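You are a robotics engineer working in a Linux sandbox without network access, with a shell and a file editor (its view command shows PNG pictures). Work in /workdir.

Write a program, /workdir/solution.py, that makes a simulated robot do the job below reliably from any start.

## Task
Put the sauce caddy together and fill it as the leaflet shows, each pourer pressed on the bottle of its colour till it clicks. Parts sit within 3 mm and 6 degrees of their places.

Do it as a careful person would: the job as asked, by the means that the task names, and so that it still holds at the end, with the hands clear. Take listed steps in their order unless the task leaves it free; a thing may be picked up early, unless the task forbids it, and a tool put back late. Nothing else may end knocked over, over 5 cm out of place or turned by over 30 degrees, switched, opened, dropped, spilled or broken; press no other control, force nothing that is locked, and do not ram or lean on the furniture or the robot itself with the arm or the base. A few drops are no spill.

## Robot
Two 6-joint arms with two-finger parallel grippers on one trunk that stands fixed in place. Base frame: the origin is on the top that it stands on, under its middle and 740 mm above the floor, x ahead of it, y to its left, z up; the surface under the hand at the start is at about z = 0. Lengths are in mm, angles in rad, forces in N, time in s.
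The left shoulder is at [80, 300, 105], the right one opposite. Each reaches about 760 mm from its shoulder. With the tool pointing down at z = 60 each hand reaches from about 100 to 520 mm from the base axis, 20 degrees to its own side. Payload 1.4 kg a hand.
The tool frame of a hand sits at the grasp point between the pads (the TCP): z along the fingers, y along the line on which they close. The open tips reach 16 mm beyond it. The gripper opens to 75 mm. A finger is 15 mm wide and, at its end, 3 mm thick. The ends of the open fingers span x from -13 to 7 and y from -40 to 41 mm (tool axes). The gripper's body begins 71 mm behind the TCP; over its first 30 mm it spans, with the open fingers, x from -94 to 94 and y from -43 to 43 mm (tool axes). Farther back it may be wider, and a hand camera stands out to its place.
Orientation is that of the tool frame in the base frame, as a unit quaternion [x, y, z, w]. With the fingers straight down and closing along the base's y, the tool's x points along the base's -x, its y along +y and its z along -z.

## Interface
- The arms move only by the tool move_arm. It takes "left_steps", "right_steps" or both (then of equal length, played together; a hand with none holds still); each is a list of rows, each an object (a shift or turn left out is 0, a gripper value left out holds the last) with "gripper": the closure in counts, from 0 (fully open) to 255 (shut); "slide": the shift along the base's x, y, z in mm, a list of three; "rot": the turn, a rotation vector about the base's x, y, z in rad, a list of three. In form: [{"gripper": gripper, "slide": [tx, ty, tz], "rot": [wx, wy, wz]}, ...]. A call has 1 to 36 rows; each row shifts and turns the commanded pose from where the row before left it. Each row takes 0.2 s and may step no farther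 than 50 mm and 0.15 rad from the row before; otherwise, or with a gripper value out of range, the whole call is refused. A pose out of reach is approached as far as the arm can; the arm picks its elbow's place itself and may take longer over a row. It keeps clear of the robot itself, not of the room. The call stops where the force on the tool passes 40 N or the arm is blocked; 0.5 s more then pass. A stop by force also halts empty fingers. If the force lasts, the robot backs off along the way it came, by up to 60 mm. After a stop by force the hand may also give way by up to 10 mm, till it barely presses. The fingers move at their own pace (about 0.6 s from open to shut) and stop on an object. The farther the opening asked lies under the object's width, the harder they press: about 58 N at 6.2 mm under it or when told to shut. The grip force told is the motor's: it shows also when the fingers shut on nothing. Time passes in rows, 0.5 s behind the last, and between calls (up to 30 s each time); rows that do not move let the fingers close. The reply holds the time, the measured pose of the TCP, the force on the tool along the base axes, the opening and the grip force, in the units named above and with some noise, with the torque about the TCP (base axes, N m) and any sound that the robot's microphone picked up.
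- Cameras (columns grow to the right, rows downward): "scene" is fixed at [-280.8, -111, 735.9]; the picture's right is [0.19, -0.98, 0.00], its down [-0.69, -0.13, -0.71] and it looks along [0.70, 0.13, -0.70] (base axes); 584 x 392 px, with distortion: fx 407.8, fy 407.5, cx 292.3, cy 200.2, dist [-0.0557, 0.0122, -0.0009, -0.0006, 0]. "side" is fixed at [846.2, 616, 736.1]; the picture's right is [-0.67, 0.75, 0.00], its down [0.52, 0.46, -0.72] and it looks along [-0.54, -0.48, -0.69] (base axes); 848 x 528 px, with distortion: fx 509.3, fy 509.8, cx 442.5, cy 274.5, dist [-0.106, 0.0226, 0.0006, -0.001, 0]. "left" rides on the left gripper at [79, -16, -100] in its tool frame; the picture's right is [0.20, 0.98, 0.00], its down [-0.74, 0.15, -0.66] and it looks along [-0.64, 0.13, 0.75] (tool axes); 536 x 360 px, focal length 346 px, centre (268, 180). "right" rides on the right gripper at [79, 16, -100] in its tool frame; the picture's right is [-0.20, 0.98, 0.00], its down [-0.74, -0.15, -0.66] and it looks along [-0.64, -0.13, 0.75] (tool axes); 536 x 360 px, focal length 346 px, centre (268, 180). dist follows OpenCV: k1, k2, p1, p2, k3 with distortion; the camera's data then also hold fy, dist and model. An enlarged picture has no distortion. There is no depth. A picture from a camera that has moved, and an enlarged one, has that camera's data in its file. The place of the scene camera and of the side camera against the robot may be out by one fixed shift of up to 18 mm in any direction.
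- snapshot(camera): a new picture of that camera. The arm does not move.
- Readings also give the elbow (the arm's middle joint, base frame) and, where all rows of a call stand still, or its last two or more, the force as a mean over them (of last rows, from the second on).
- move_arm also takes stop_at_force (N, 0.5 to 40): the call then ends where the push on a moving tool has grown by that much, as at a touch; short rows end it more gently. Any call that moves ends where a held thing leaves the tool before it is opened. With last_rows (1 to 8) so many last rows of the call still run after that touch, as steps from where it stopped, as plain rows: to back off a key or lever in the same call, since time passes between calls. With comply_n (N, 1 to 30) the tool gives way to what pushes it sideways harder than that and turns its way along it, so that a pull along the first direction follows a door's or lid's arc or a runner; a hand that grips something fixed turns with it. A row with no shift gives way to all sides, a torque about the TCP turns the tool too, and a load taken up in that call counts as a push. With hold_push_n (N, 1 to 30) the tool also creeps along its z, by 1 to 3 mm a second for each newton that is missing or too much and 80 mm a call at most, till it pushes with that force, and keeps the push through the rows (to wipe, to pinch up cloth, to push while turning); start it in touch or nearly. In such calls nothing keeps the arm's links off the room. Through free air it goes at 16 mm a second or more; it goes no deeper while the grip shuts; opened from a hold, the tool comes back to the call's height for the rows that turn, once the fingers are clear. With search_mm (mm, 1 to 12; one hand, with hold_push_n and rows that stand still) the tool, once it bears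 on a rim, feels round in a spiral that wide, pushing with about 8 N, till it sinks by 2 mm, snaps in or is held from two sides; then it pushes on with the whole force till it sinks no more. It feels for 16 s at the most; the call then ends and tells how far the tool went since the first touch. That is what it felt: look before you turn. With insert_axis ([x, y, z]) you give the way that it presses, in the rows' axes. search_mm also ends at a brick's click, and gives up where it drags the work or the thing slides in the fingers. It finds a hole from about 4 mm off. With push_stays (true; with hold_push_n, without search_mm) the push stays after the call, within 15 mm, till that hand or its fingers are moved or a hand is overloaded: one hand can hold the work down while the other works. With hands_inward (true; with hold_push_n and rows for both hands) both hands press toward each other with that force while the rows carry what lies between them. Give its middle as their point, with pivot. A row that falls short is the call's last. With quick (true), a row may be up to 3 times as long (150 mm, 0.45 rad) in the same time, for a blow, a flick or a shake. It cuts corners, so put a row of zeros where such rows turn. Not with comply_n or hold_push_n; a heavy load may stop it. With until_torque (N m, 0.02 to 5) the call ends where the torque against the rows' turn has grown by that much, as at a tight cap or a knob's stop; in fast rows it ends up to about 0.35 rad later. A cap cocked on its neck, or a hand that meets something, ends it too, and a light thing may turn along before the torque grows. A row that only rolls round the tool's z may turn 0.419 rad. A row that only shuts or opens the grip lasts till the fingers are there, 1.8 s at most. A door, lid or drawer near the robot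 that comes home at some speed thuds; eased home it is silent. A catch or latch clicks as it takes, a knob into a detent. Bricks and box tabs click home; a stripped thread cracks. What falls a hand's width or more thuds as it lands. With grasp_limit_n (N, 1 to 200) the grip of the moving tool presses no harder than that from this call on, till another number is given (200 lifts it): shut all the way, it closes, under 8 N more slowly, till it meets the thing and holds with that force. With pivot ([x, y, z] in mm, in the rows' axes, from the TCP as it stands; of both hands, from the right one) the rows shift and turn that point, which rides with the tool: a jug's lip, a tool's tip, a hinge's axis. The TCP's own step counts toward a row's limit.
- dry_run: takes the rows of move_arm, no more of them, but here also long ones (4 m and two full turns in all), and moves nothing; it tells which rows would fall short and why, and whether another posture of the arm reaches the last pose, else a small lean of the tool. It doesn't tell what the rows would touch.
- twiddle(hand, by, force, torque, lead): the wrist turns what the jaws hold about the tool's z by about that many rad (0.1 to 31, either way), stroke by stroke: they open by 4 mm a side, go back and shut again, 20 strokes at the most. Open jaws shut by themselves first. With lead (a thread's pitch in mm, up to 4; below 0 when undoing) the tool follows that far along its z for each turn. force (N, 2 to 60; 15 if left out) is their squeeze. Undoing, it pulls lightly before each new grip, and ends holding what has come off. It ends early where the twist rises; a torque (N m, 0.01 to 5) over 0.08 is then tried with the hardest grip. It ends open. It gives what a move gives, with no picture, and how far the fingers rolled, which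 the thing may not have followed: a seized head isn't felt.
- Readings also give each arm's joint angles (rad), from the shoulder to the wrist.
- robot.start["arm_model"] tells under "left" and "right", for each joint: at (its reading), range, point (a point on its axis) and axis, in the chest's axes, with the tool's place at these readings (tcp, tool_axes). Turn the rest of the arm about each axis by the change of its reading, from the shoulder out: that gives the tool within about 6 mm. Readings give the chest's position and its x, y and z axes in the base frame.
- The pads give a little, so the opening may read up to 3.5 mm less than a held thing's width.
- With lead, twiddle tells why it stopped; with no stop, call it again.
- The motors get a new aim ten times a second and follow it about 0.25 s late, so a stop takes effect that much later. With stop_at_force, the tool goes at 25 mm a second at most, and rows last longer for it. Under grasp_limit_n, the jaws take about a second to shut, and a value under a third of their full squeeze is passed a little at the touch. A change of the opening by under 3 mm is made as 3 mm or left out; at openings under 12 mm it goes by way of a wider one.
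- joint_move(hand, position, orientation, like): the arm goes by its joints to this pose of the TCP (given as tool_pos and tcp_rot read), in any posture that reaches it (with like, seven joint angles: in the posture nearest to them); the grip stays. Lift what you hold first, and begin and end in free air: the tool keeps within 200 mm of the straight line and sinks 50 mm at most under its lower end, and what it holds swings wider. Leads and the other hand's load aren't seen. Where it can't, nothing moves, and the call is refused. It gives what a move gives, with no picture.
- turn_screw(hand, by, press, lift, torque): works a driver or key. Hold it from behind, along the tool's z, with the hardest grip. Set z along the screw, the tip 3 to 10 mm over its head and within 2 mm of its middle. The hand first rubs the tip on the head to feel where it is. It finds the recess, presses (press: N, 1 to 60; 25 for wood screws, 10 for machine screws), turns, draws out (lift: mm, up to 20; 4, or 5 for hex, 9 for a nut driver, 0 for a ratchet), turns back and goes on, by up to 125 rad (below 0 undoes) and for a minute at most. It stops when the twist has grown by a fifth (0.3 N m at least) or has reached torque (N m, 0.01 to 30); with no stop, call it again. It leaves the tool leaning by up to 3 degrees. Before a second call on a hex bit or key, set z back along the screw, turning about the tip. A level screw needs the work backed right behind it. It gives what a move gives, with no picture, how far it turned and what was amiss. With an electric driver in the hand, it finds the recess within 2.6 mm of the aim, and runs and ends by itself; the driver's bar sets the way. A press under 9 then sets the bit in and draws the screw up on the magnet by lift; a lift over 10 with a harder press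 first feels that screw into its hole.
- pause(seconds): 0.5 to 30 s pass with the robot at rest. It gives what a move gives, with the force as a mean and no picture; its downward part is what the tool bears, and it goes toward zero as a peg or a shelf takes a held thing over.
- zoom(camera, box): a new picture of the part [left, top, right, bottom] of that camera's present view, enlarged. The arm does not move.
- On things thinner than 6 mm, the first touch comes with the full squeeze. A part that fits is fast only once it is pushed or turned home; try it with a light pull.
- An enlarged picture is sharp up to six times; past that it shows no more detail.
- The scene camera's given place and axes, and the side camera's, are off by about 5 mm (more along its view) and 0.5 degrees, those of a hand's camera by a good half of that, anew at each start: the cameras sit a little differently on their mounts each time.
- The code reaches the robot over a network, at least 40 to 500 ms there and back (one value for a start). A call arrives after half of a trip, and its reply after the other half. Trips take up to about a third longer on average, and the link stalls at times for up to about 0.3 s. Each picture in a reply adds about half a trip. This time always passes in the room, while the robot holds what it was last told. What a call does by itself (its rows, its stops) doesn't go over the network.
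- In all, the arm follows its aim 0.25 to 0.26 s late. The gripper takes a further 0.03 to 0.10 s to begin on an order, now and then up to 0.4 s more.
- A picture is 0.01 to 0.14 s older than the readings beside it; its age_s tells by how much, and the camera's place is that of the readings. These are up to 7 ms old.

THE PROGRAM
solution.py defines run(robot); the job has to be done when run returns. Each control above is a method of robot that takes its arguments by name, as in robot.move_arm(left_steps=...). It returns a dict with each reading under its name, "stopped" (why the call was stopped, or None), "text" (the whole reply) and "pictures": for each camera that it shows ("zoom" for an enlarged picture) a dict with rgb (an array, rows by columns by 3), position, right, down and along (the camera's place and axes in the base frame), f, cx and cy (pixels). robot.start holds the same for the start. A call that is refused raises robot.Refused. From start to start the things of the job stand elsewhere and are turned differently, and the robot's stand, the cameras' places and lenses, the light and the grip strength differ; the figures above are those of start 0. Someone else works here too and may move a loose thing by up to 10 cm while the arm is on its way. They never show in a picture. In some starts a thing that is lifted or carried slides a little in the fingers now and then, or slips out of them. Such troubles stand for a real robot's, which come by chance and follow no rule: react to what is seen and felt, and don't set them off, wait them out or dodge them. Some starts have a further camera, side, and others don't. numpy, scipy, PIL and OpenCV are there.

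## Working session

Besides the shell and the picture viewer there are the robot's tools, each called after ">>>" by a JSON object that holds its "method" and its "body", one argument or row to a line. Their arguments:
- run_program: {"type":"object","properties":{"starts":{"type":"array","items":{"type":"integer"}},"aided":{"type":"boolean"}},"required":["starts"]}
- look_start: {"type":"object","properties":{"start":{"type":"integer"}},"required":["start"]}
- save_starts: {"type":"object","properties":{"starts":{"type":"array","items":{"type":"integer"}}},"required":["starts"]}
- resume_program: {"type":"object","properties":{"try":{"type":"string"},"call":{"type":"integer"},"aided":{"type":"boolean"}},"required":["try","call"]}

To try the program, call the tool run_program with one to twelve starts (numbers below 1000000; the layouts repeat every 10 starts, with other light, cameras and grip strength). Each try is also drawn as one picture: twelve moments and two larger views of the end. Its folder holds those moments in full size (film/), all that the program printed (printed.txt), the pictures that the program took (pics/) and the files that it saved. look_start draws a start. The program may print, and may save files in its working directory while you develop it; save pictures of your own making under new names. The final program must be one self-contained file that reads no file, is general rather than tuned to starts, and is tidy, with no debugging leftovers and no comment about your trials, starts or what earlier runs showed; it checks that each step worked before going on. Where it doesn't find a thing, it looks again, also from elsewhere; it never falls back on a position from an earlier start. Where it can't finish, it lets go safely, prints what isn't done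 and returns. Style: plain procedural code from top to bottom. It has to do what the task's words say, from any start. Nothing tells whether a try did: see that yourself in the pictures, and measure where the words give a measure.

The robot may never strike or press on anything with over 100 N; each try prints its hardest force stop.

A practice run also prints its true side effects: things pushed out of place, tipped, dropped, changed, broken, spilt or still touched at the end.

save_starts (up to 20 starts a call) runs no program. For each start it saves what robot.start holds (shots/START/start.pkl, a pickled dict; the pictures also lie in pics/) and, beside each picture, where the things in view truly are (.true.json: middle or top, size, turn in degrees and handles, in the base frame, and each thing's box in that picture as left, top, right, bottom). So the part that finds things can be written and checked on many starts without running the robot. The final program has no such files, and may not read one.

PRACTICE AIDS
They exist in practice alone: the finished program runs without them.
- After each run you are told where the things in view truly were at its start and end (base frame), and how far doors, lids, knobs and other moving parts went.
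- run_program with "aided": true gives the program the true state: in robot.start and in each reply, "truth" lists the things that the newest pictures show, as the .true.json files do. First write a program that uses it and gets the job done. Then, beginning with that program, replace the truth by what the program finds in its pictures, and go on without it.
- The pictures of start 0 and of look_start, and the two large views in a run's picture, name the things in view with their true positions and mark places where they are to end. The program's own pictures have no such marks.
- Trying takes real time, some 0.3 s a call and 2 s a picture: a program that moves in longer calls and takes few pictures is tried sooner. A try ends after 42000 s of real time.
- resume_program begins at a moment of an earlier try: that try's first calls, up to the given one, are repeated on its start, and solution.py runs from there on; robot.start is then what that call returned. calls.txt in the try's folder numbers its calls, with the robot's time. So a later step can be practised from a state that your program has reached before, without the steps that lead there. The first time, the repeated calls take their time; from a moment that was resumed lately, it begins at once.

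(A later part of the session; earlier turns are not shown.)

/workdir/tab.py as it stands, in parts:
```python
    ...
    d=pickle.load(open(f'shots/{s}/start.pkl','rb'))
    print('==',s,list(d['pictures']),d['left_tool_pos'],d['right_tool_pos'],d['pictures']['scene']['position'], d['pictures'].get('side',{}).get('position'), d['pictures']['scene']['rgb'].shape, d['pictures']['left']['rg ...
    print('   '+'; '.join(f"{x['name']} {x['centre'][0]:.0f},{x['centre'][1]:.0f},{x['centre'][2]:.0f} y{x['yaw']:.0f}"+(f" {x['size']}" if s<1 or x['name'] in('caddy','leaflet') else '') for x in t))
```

View /workdir/m0.png

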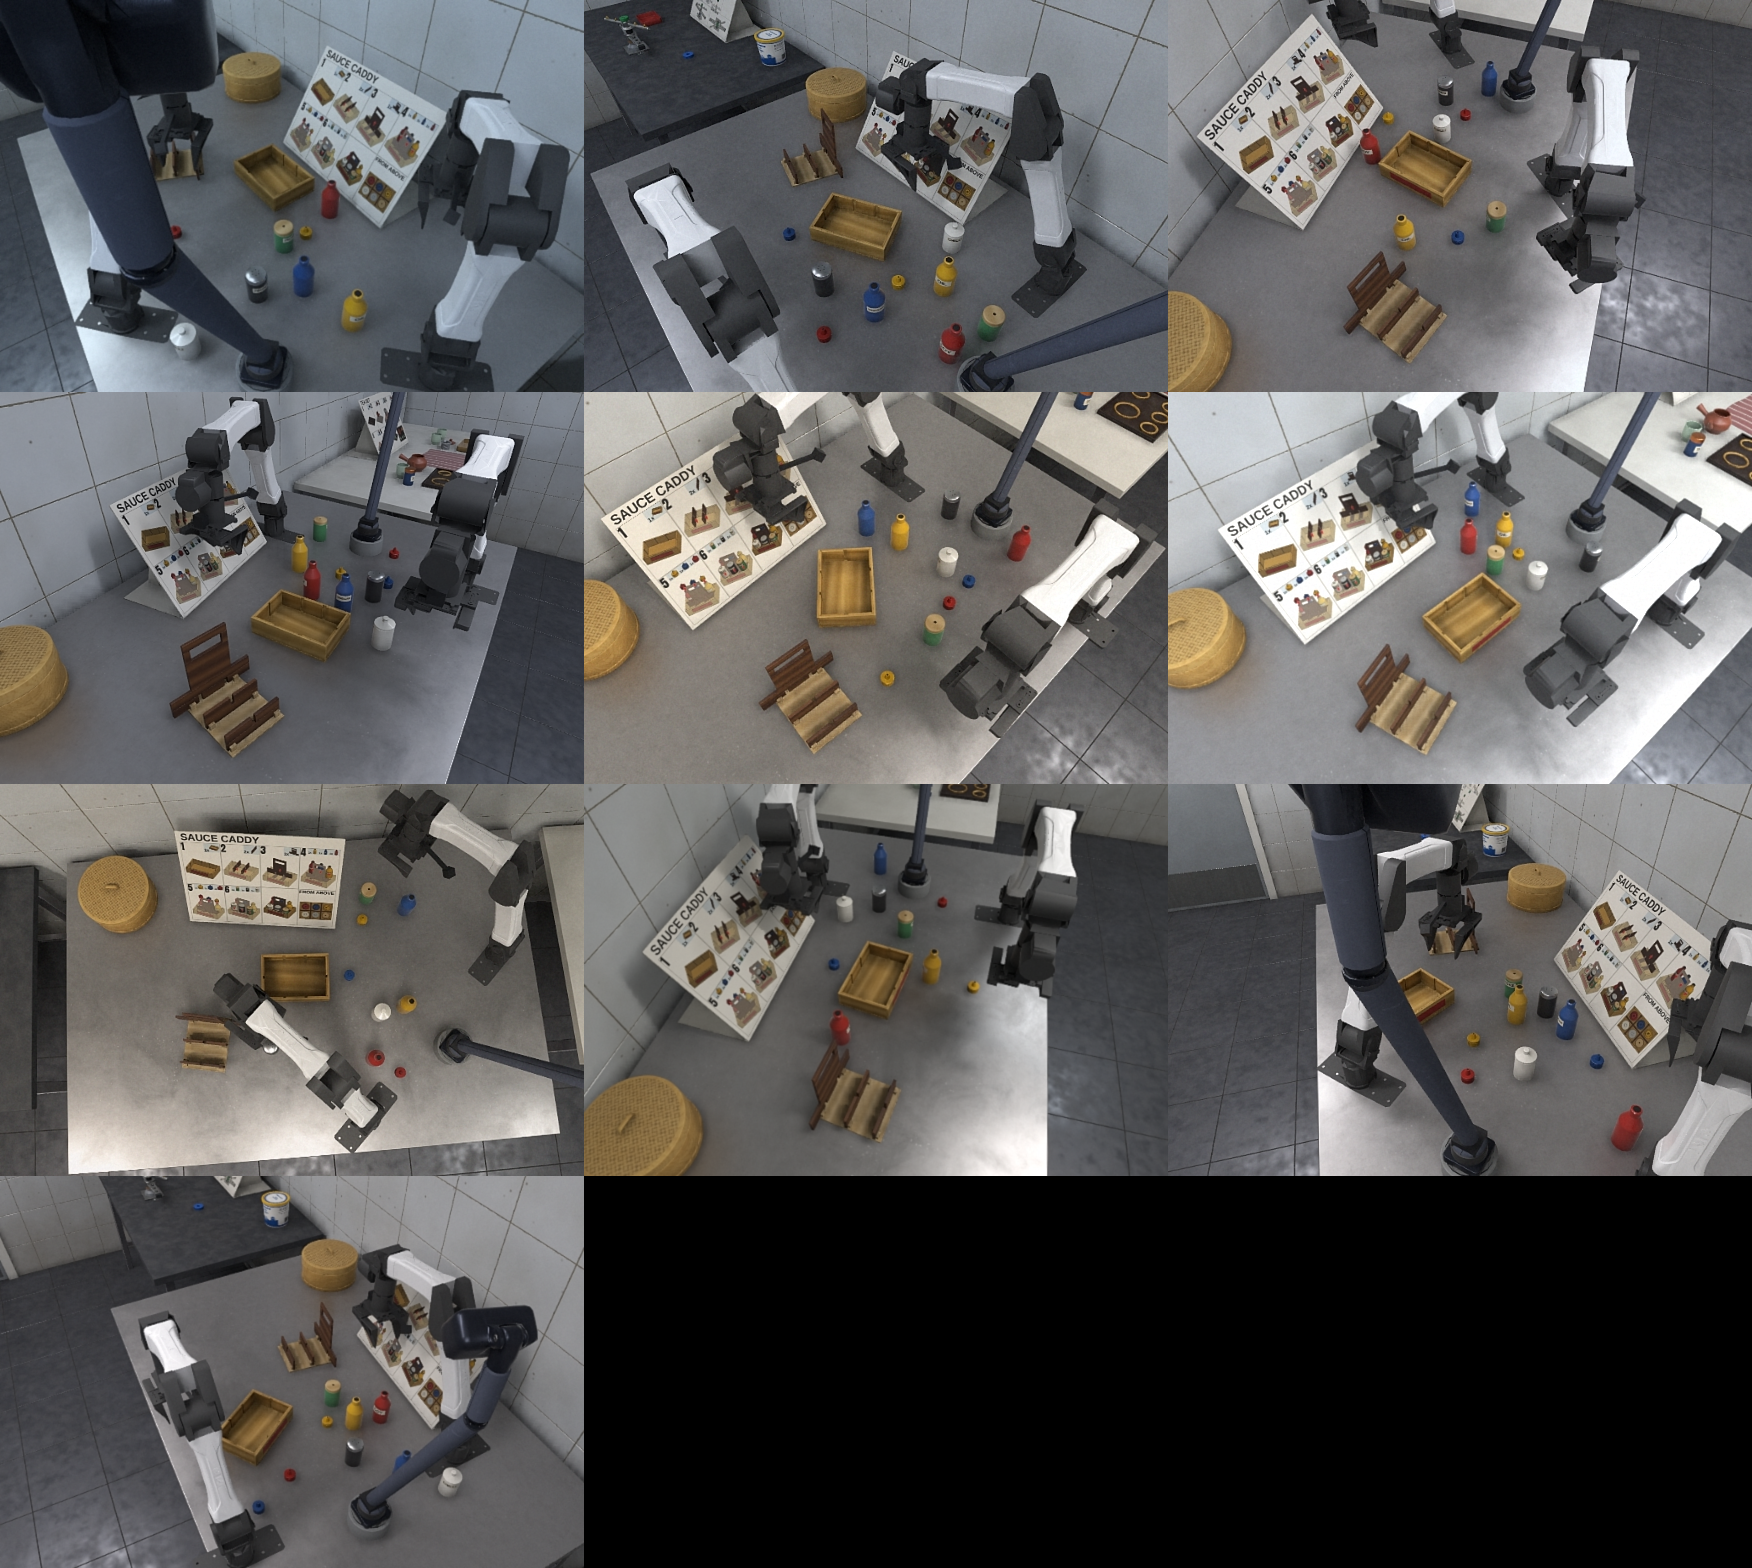

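```bash
cd /workdir; cat > solution.py <<'E'
import numpy as np, cv2
def save(n,p): cv2.imwrite(n+'.png',p['rgb'][:,:,::-1])
def run(robot):
    print(robot.start['truth'])
    print([m for m in dir(robot) if not m.startswith('_')])
    def proj(c,P):
        d=np.array(P)-c['position']; z=d@c['along']
        return np.array([c['cx']+c['f']*(d@c['right'])/z, c['cy']+c['f']*(d@c['down'])/z]), z
    T=robot.start['truth']
    if isinstance(T,dict): T=T.get('things',T)
    for cam in ('scene','side'):
        c=robot.start['pictures'][cam]
        for t in T:
            if t['name'] in ('leaflet','caddy','divider holder'):
                uv,z=proj(c,t['centre']); r=c['f']*{'leaflet':240,'caddy':130,'divider holder':150}[t['name']]/z
                box=[int(max(0,uv[0]-r)),int(max(0,uv[1]-r*.75)),int(uv[0]+r),int(uv[1]+r*.75)]
                try:
                    o=robot.zoom(camera=cam,box=box)
                    p=o['pictures']['zoom']
                    print(cam,t['name'],box,{k:(v if k!='rgb' else v.shape) for k,v in p.items()}, o['time'])
                    save('z_%s_%s'%(cam,t['name'].replace(' ','_')),p)
                except robot.Refused as e: print(e)
    print(o['text'])
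E
```

```text
(no output)
```

>>> {"method": "run_program", "body": {
  "starts": [6,4],
  "aided": true
}}

```text
start 6: the program crashed; ended at 0 s after 1 calls; force stops 0; side effects: none; picture: runs/003_start6/film.png
truly, at the start (base frame, mm): caddy middle [455.0, 135.0, 23.0], turned 41.0 degrees; divider middle [491.0, 481.0, 25.0], turned -146.0 degrees; divider middle [525.0, 431.0, 25.0], turned -146.0 degrees; handle board middle [558.0, 381.0, 80.0], turned -146.0 degrees; soy bottle middle [146.0, 165.0, 52.0], turned -23.0 degrees; vinegar bottle middle [348.0, -230.0, 52.0], turned 59.0 degrees; oil bottle middle [172.0, -4.0, 52.0], turned 85.0 degrees; chilli pot middle [211.0, 58.0, 39.0], turned 53.0 degrees; pepper shaker middle [380.0, 323.0, 39.0], turned 126.0 degrees; toothpick pot middle [455.0, -185.0, 35.0], turned 93.0 degrees; red pourer middle [66.0, 147.0, 15.0], turned -40.0 degrees; blue pourer middle [345.0, 28.0, 15.0], turned -77.0 degrees; yellow pourer middle [420.0, -123.0, 15.0], turned 139.0 degrees; divider holder middle [525.0, 431.0, 9.0], turned -146.0 degrees; leaflet middle [689.0, -2.0, 133.0], turned -143.0 degrees
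truly, at the end (base frame, mm): caddy middle [455.0, 135.0, 23.0], turned 41.0 degrees; divider middle [491.0, 481.0, 25.0], turned -146.0 degrees; divider middle [525.0, 431.0, 25.0], turned -146.0 degrees; handle board middle [558.0, 381.0, 80.0], turned -146.0 degrees; soy bottle middle [146.0, 165.0, 52.0], turned -23.0 degrees; vinegar bottle middle [348.0, -230.0, 52.0], turned 59.0 degrees; oil bottle middle [172.0, -4.0, 52.0], turned 85.0 degrees; chilli pot middle [211.0, 58.0, 39.0], turned 53.0 degrees; pepper shaker middle [380.0, 323.0, 39.0], turned 126.0 degrees; toothpick pot middle [455.0, -185.0, 35.0], turned 93.0 degrees; red pourer middle [66.0, 147.0, 15.0], turned -40.0 degrees; blue pourer middle [345.0, 28.0, 15.0], turned -77.0 degrees; yellow pourer middle [420.0, -123.0, 15.0], turned 139.0 degrees; divider holder middle [525.0, 431.0, 9.0], turned -146.0 degrees; leaflet middle [689.0, -2.0, 133.0], turned -143.0 degrees
.0], 'yaw': 41.0, 'tilt': 0, 'foot_top_z': [0.0, 46.0]}, {'name': 'divider', 'centre': [491.0, 481.0, 25.0], 'size': [118.0, 6.0, 40.0], 'yaw': -146.0, 'tilt': 0, 'foot_top_z': [5.0, 45.0]}, {'name': 'divider', 'centre': [525.0, 431.0, 25.0], 'size': [118.0, 6.0, 40.0], 'yaw': -146.0, 'tilt': 0, 'foot_top_z': [5.0, 45.0]}, {'name': 'handle board', 'centre': [558.0, 381.0, 80.0], 'size': [176.0, 6.0, 150.0], 'yaw': -146.0, 'tilt': 0, 'foot_top_z': [5.0, 155.0]}, {'name': 'soy bottle', 'centre': [146.0, 165.0, 52.0], 'size': [44.0, 44.0, 103.0], 'yaw': -23.0, 'tilt': 0, 'foot_top_z': [0.0, 103.0]}, {'name': 'vinegar bottle', 'centre': [348.0, -230.0, 52.0], 'size': [44.0, 44.0, 103.0], 'yaw': 59.0, 'tilt': 0, 'foot_top_z': [0.0, 103.0]}, {'name': 'oil bottle', 'centre': [172.0, -4.0, 52.0], 'size': [44.0, 44.0, 103.0], 'yaw':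 85.0, 'tilt': 0, 'foot_top_z': [0.0, 103.0]}, {'name': 'chilli pot', 'centre': [211.0, 58.0, 39.0], 'size': [45.0, 45.0, 78.0], 'yaw': 53.0, 'tilt': 0, 'foot_top_z': [0.0, 78.0]}, {'name': 'pepper shaker', 'centre': [380.0, 323.0, 39.0], 'size': [44.0, 44.0, 78.0], 'yaw': 126.0, 'tilt': 0, 'foot_top_z': [0.0, 78.0]}, {'name': 'toothpick pot', 'centre': [455.0, -185.0, 35.0], 'size': [44.0, 44.0, 70.0], 'yaw': 93.0, 'tilt': 0, 'foot_top_z': [0.0, 70.0]}, {'name': 'red pourer', 'centre': [66.0, 147.0, 15.0], 'size': [29.0, 29.0, 30.0], 'yaw': -40.0, 'tilt': 0, 'foot_top_z': [0.0, 30.0]}, {'name': 'blue pourer', 'centre': [345.0, 28.0, 15.0], 'size': [29.0, 29.0, 30.0], 'yaw': -77.0, 'tilt': 0, 'foot_top_z': [0.0, 30.0]}, {'name': 'yellow pourer', 'centre': [420.0, -123.0, 15.0], 'size': [29.0, 29.0, 30.0], 'yaw': 139.0, 'tilt': 0, 'foot_top_z': [0.0, 30.0]}, {'name': 'divider holder', 'centre': [525.0, 431.0, 9.0], 'size': [120.0, 150.0, 17.0], 'yaw': -146.0, 'tilt': 0, 'foot_top_z': [0.0, 17.0]}, {'name': 'leaflet', 'centre': [689.0, -2.0, 133.0], 'size': [420.0, 193.0, 265.0], 'yaw': -143.0, 'tilt': 0, 'foot_top_z': [0.0, 265.0]}]
['Refused', 'start']
Traceback (most recent call last):
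  File "solution.py", line 20, in run
    print(cam,t['name'],box,{k:(v if k!='rgb' else v.shape) for k,v in p.items()}, o['time'])
                                                                                   ~^^^^^^^^
KeyError: 'time'

start 4: the program crashed; ended at 0 s after 1 calls; force stops 0; side effects: none; picture: runs/003_start4/film.png
truly, at the start (base frame, mm): caddy middle [404.0, -106.0, 23.0], turned 50.0 degrees; divider middle [637.0, 119.0, 25.0], turned 176.0 degrees; divider middle [633.0, 59.0, 25.0], turned 176.0 degrees; handle board middle [629.0, -1.0, 80.0], turned 176.0 degrees; soy bottle middle [28.0, 104.0, 52.0], turned -68.0 degrees; vinegar bottle middle [242.0, -210.0, 52.0], turned -19.0 degrees; oil bottle middle [213.0, -121.0, 52.0], turned -84.0 degrees; chilli pot middle [190.0, 15.0, 39.0], turned 32.0 degrees; pepper shaker middle [46.0, -101.0, 39.0], turned -23.0 degrees; toothpick pot middle [347.0, 115.0, 35.0], turned -76.0 degrees; red pourer middle [258.0, 86.0, 15.0], turned -36.0 degrees; blue pourer middle [179.0, 78.0, 15.0], turned -166.0 degrees; yellow pourer middle [489.0, 119.0, 15.0], turned 116.0 degrees; leaflet middle [521.0, -377.0, 133.0], turned -176.0 degrees; divider holder middle [633.0, 59.0, 9.0], turned 176.0 degrees
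truly, at the end (base frame, mm): caddy middle [404.0, -106.0, 23.0], turned 50.0 degrees; divider middle [637.0, 119.0, 25.0], turned 176.0 degrees; divider middle [633.0, 59.0, 25.0], turned 176.0 degrees; handle board middle [629.0, -1.0, 80.0], turned 176.0 degrees; soy bottle middle [28.0, 104.0, 52.0], turned -68.0 degrees; vinegar bottle middle [242.0, -210.0, 52.0], turned -19.0 degrees; oil bottle middle [213.0, -121.0, 52.0], turned -84.0 degrees; chilli pot middle [190.0, 15.0, 39.0], turned 32.0 degrees; pepper shaker middle [46.0, -101.0, 39.0], turned -23.0 degrees; toothpick pot middle [347.0, 115.0, 35.0], turned -76.0 degrees; red pourer middle [258.0, 86.0, 15.0], turned -36.0 degrees; blue pourer middle [179.0, 78.0, 15.0], turned -166.0 degrees; yellow pourer middle [489.0, 119.0, 15.0], turned 116.0 degrees; leaflet middle [521.0, -377.0, 133.0], turned -176.0 degrees; divider holder middle [633.0, 59.0, 9.0], turned 176.0 degrees
46.0], 'yaw': 50.0, 'tilt': 0, 'foot_top_z': [0.0, 46.0]}, {'name': 'divider', 'centre': [637.0, 119.0, 25.0], 'size': [118.0, 6.0, 40.0], 'yaw': 176.0, 'tilt': 0, 'foot_top_z': [5.0, 45.0]}, {'name': 'divider', 'centre': [633.0, 59.0, 25.0], 'size': [118.0, 6.0, 40.0], 'yaw': 176.0, 'tilt': 0, 'foot_top_z': [5.0, 45.0]}, {'name': 'handle board', 'centre': [629.0, -1.0, 80.0], 'size': [176.0, 6.0, 150.0], 'yaw': 176.0, 'tilt': 0, 'foot_top_z': [5.0, 155.0]}, {'name': 'soy bottle', 'centre': [28.0, 104.0, 52.0], 'size': [44.0, 44.0, 103.0], 'yaw': -68.0, 'tilt': 0, 'foot_top_z': [0.0, 103.0]}, {'name': 'vinegar bottle', 'centre': [242.0, -210.0, 52.0], 'size': [44.0, 44.0, 103.0], 'yaw': -19.0, 'tilt': 0, 'foot_top_z': [0.0, 103.0]}, {'name': 'oil bottle', 'centre': [213.0, -121.0, 52.0], 'size': [44.0, 44.0, 103.0], 'yaw':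 -84.0, 'tilt': 0, 'foot_top_z': [0.0, 103.0]}, {'name': 'chilli pot', 'centre': [190.0, 15.0, 39.0], 'size': [45.0, 45.0, 78.0], 'yaw': 32.0, 'tilt': 0, 'foot_top_z': [0.0, 78.0]}, {'name': 'pepper shaker', 'centre': [46.0, -101.0, 39.0], 'size': [44.0, 44.0, 78.0], 'yaw': -23.0, 'tilt': 0, 'foot_top_z': [0.0, 78.0]}, {'name': 'toothpick pot', 'centre': [347.0, 115.0, 35.0], 'size': [44.0, 44.0, 70.0], 'yaw': -76.0, 'tilt': 0, 'foot_top_z': [0.0, 70.0]}, {'name': 'red pourer', 'centre': [258.0, 86.0, 15.0], 'size': [29.0, 29.0, 30.0], 'yaw': -36.0, 'tilt': 0, 'foot_top_z': [0.0, 30.0]}, {'name': 'blue pourer', 'centre': [179.0, 78.0, 15.0], 'size': [29.0, 29.0, 30.0], 'yaw': -166.0, 'tilt': 0, 'foot_top_z': [0.0, 30.0]}, {'name': 'yellow pourer', 'centre': [489.0, 119.0, 15.0], 'size': [29.0, 29.0, 30.0], 'yaw': 116.0, 'tilt': 0, 'foot_top_z': [0.0, 30.0]}, {'name': 'leaflet', 'centre': [521.0, -377.0, 133.0], 'size': [420.0, 193.0, 265.0], 'yaw': -176.0, 'tilt': 0, 'foot_top_z': [0.0, 265.0]}, {'name': 'divider holder', 'centre': [633.0, 59.0, 9.0], 'size': [120.0, 150.0, 17.0], 'yaw': 176.0, 'tilt': 0, 'foot_top_z': [0.0, 17.0]}]
['Refused', 'start']
Traceback (most recent call last):
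  File "solution.py", line 20, in run
    print(cam,t['name'],box,{k:(v if k!='rgb' else v.shape) for k,v in p.items()}, o['time'])
                                                                                   ~^^^^^^^^
KeyError: 'time'
```

```bash
cd /workdir; sed -i "s/, o\['time'\])/)/; /print(robot.start\['truth'\])/d; /dir(robot)/d" solution.py; sed -i "s/print(cam,t\['name'\],box,.*$/print(cam,t['name'],box,p['rgb'].shape,p['f'],p['cx'],p['cy'],list(p))/" solution.py; ls runs/003_start4
```

```text
calls.txt
film
film.png
pics
printed.txt
solution.py
```

>>> {"method": "run_program", "body": {
  "starts": [6],
  "aided": true
}}

```text
start 6: the program ran to its end; ended at 1 s after 6 calls; force stops 0; side effects: none; picture: runs/004_start6/film.png
truly, at the start (base frame, mm): caddy middle [455.0, 135.0, 23.0], turned 41.0 degrees; divider middle [491.0, 481.0, 25.0], turned -146.0 degrees; divider middle [525.0, 431.0, 25.0], turned -146.0 degrees; handle board middle [558.0, 381.0, 80.0], turned -146.0 degrees; soy bottle middle [146.0, 165.0, 52.0], turned -23.0 degrees; vinegar bottle middle [348.0, -230.0, 52.0], turned 59.0 degrees; oil bottle middle [172.0, -4.0, 52.0], turned 85.0 degrees; chilli pot middle [211.0, 58.0, 39.0], turned 53.0 degrees; pepper shaker middle [380.0, 323.0, 39.0], turned 126.0 degrees; toothpick pot middle [455.0, -185.0, 35.0], turned 93.0 degrees; red pourer middle [66.0, 147.0, 15.0], turned -40.0 degrees; blue pourer middle [345.0, 28.0, 15.0], turned -77.0 degrees; yellow pourer middle [420.0, -123.0, 15.0], turned 139.0 degrees; divider holder middle [525.0, 431.0, 9.0], turned -146.0 degrees; leaflet middle [689.0, -2.0, 133.0], turned -143.0 degrees
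truly, at the end (base frame, mm): caddy middle [455.0, 135.0, 23.0], turned 41.0 degrees; divider middle [491.0, 481.0, 25.0], turned -146.0 degrees; divider middle [525.0, 431.0, 25.0], turned -146.0 degrees; handle board middle [558.0, 381.0, 80.0], turned -146.0 degrees; soy bottle middle [146.0, 165.0, 52.0], turned -23.0 degrees; vinegar bottle middle [348.0, -230.0, 52.0], turned 59.0 degrees; oil bottle middle [172.0, -4.0, 52.0], turned 85.0 degrees; chilli pot middle [211.0, 58.0, 39.0], turned 53.0 degrees; pepper shaker middle [380.0, 323.0, 39.0], turned 126.0 degrees; toothpick pot middle [455.0, -185.0, 35.0], turned 93.0 degrees; red pourer middle [66.0, 147.0, 15.0], turned -40.0 degrees; blue pourer middle [345.0, 28.0, 15.0], turned -77.0 degrees; yellow pourer middle [420.0, -123.0, 15.0], turned 139.0 degrees; divider holder middle [525.0, 431.0, 9.0], turned -146.0 degrees; leaflet middle [689.0, -2.0, 133.0], turned -143.0 degrees
scene caddy [242, 156, 334, 225] (391, 584, 3) 2839.2 316.3 250.7 ['position', 'right', 'down', 'along', 'f', 'cx', 'cy', 'age_s', 'rgb']
scene divider holder [146, 215, 254, 296] (391, 584, 3) 2399.2 736.3 -70.9 ['position', 'right', 'down', 'along', 'f', 'cx', 'cy', 'age_s', 'rgb']
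scene leaflet [164, 22, 343, 156] (391, 584, 3) 1445.2 404.9 519.0 ['position', 'right', 'down', 'along', 'f', 'cx', 'cy', 'age_s', 'rgb']
side caddy [300, 262, 486, 401] (527, 848, 3) 2514.0 612.0 47.2 ['position', 'right', 'down', 'along', 'f', 'cx', 'cy', 'age_s', 'rgb']
572 is not a number from 0 to 528
side leaflet [3, 124, 367, 397] (527, 848, 3) 1227.1 870.7 291.0 ['position', 'right', 'down', 'along', 'f', 'cx', 'cy', 'age_s', 'rgb']
1.84 times; it has an f, cx and cy of its own
```

```bash
cd /workdir; ls runs/004_start6 runs/004_start6/pics; cat runs/004_start6/calls.txt; cat runs/004_start6/pics/001*.json
```

```text
runs/004_start6:
calls.txt
film
film.png
pics
printed.txt
solution.py
z_scene_caddy.png
z_scene_divider_holder.png
z_scene_leaflet.png
z_side_caddy.png
z_side_leaflet.png

runs/004_start6/pics:
000_left.json
000_left.png
000_right.json
000_right.png
000_scene.json
000_scene.png
000_side.json
000_side.png
001_zoom.json
001_zoom.png
002_zoom.json
002_zoom.png
003_zoom.json
003_zoom.png
004_zoom.json
004_zoom.png
005_zoom.json
005_zoom.png
1 0.1 s zoom
2 0.2 s zoom
3 0.4 s zoom
4 0.5 s zoom
5 0.7 s zoom
{"position": [279.8, 326.0, 1407.5], "right": [-0.765, -0.6441, 0.0], "down": [-0.6352, 0.7545, -0.1652], "along": [0.1064, -0.1264, -0.9863], "f": 2839.2, "cx": 316.3, "cy": 250.7, "age_s": 0.026}
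```

View /workdir/runs/004_start6/z_side_leaflet.png

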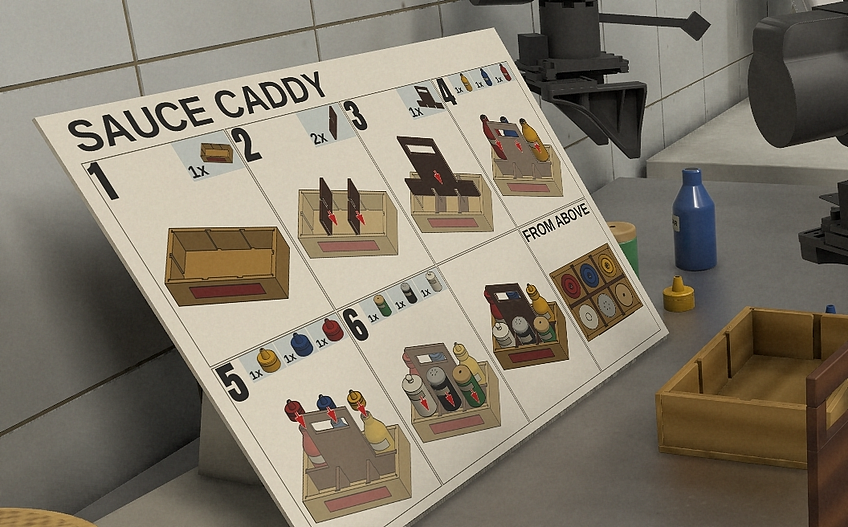

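View /workdir/runs/004_start6/film.png

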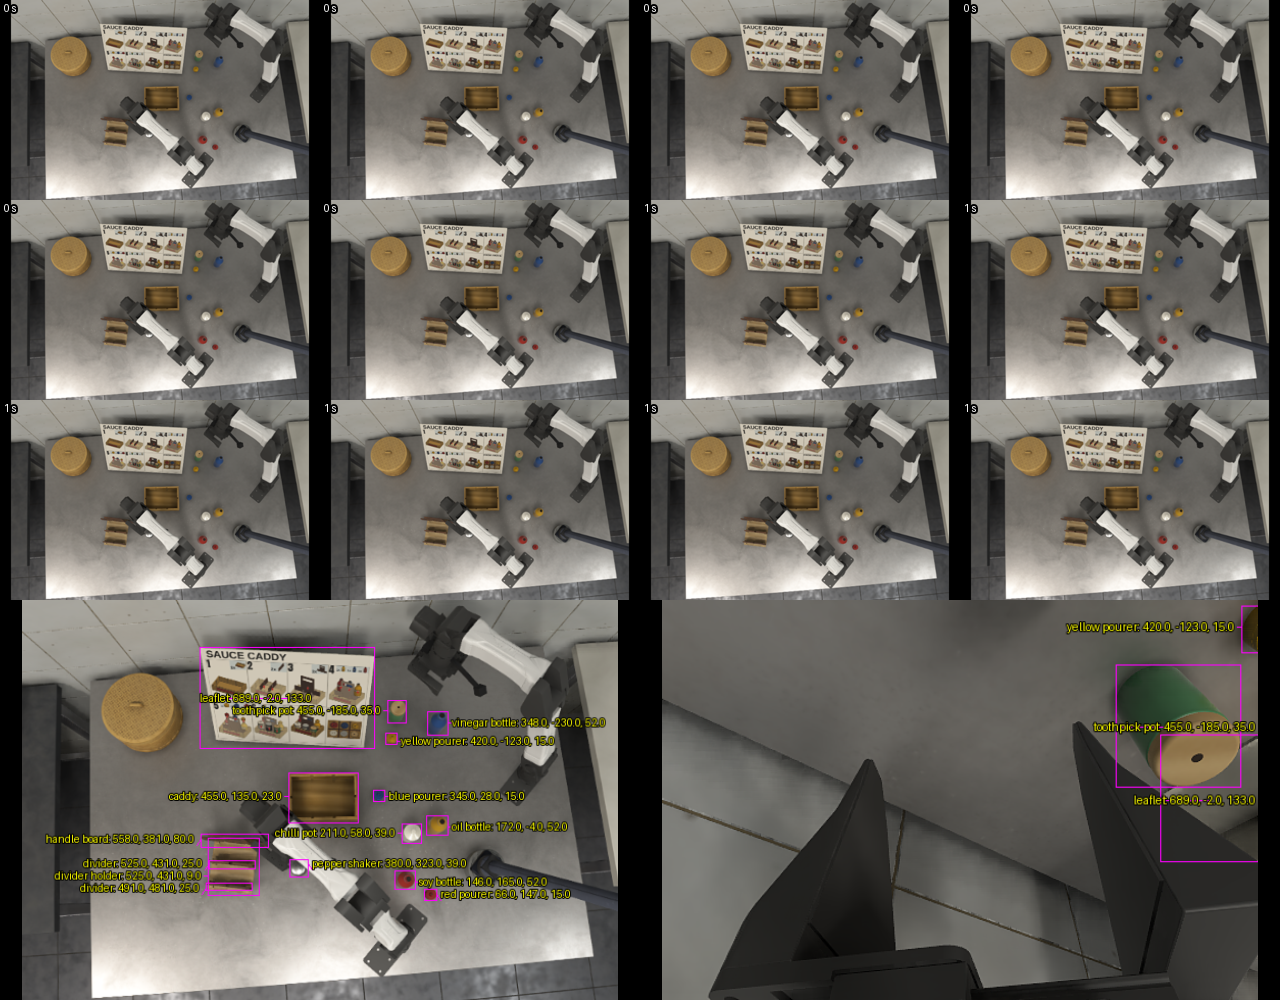

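```bash
cd /workdir; cat > solution.py <<'E'
import numpy as np, cv2, pickle
def run(robot):
    def proj(c,P):
        d=np.array(P)-c['position']; z=d@c['along']
        x,y=(d@c['right'])/z,(d@c['down'])/z
        r2=x*x+y*y; k=1+c['dist'][0]*r2+c['dist'][1]*r2*r2
        return np.array([c['cx']+c['f']*x*k, c['cy']+c['f']*y*k]), z
    T=robot.start['truth']
    out=[]
    for cam in ('scene','side'):
        if cam not in robot.start['pictures']: continue
        c=robot.start['pictures'][cam]; H,W=c['rgb'].shape[:2]
        for t in T:
            R={'leaflet':230,'caddy':130,'divider holder':150}.get(t['name'],60)
            if t['name'] in ('divider','handle board'): continue
            L=[(t['name'],np.array(t['centre']),R)]
            if t['name']=='leaflet':
                a=np.radians(t['yaw']); ex=np.array([np.cos(a),np.sin(a),0]); ey=np.array([-np.sin(a),np.cos(a),0])
                for i in (-1,1):
                    for j in(-1,1):
                        L.append((f'leaf{i}{j}',np.array(t['centre'])+ex*105*i-ey*(25+j*35)*1*-1*(1 if j<0 else 0)+np.array([0,0,j*60])+ (ey*-60 if j<0 else ey*10),130))
            for n,P,R in L:
                uv,z=proj(c,P); r=c['f']*R/z
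                box=[int(max(0,uv[0]-r)),int(max(0,uv[1]-r*.7)),int(min(W,uv[0]+r)),int(min(H,uv[1]+r*.7))]
                try:
                    p=robot.zoom(camera=cam,box=box)['pictures']['zoom']
                    out.append((cam,n,p))
                except robot.Refused as e: pass
    pickle.dump((T,out),open('z.pkl','wb'))
E
```

```text
(no output)
```

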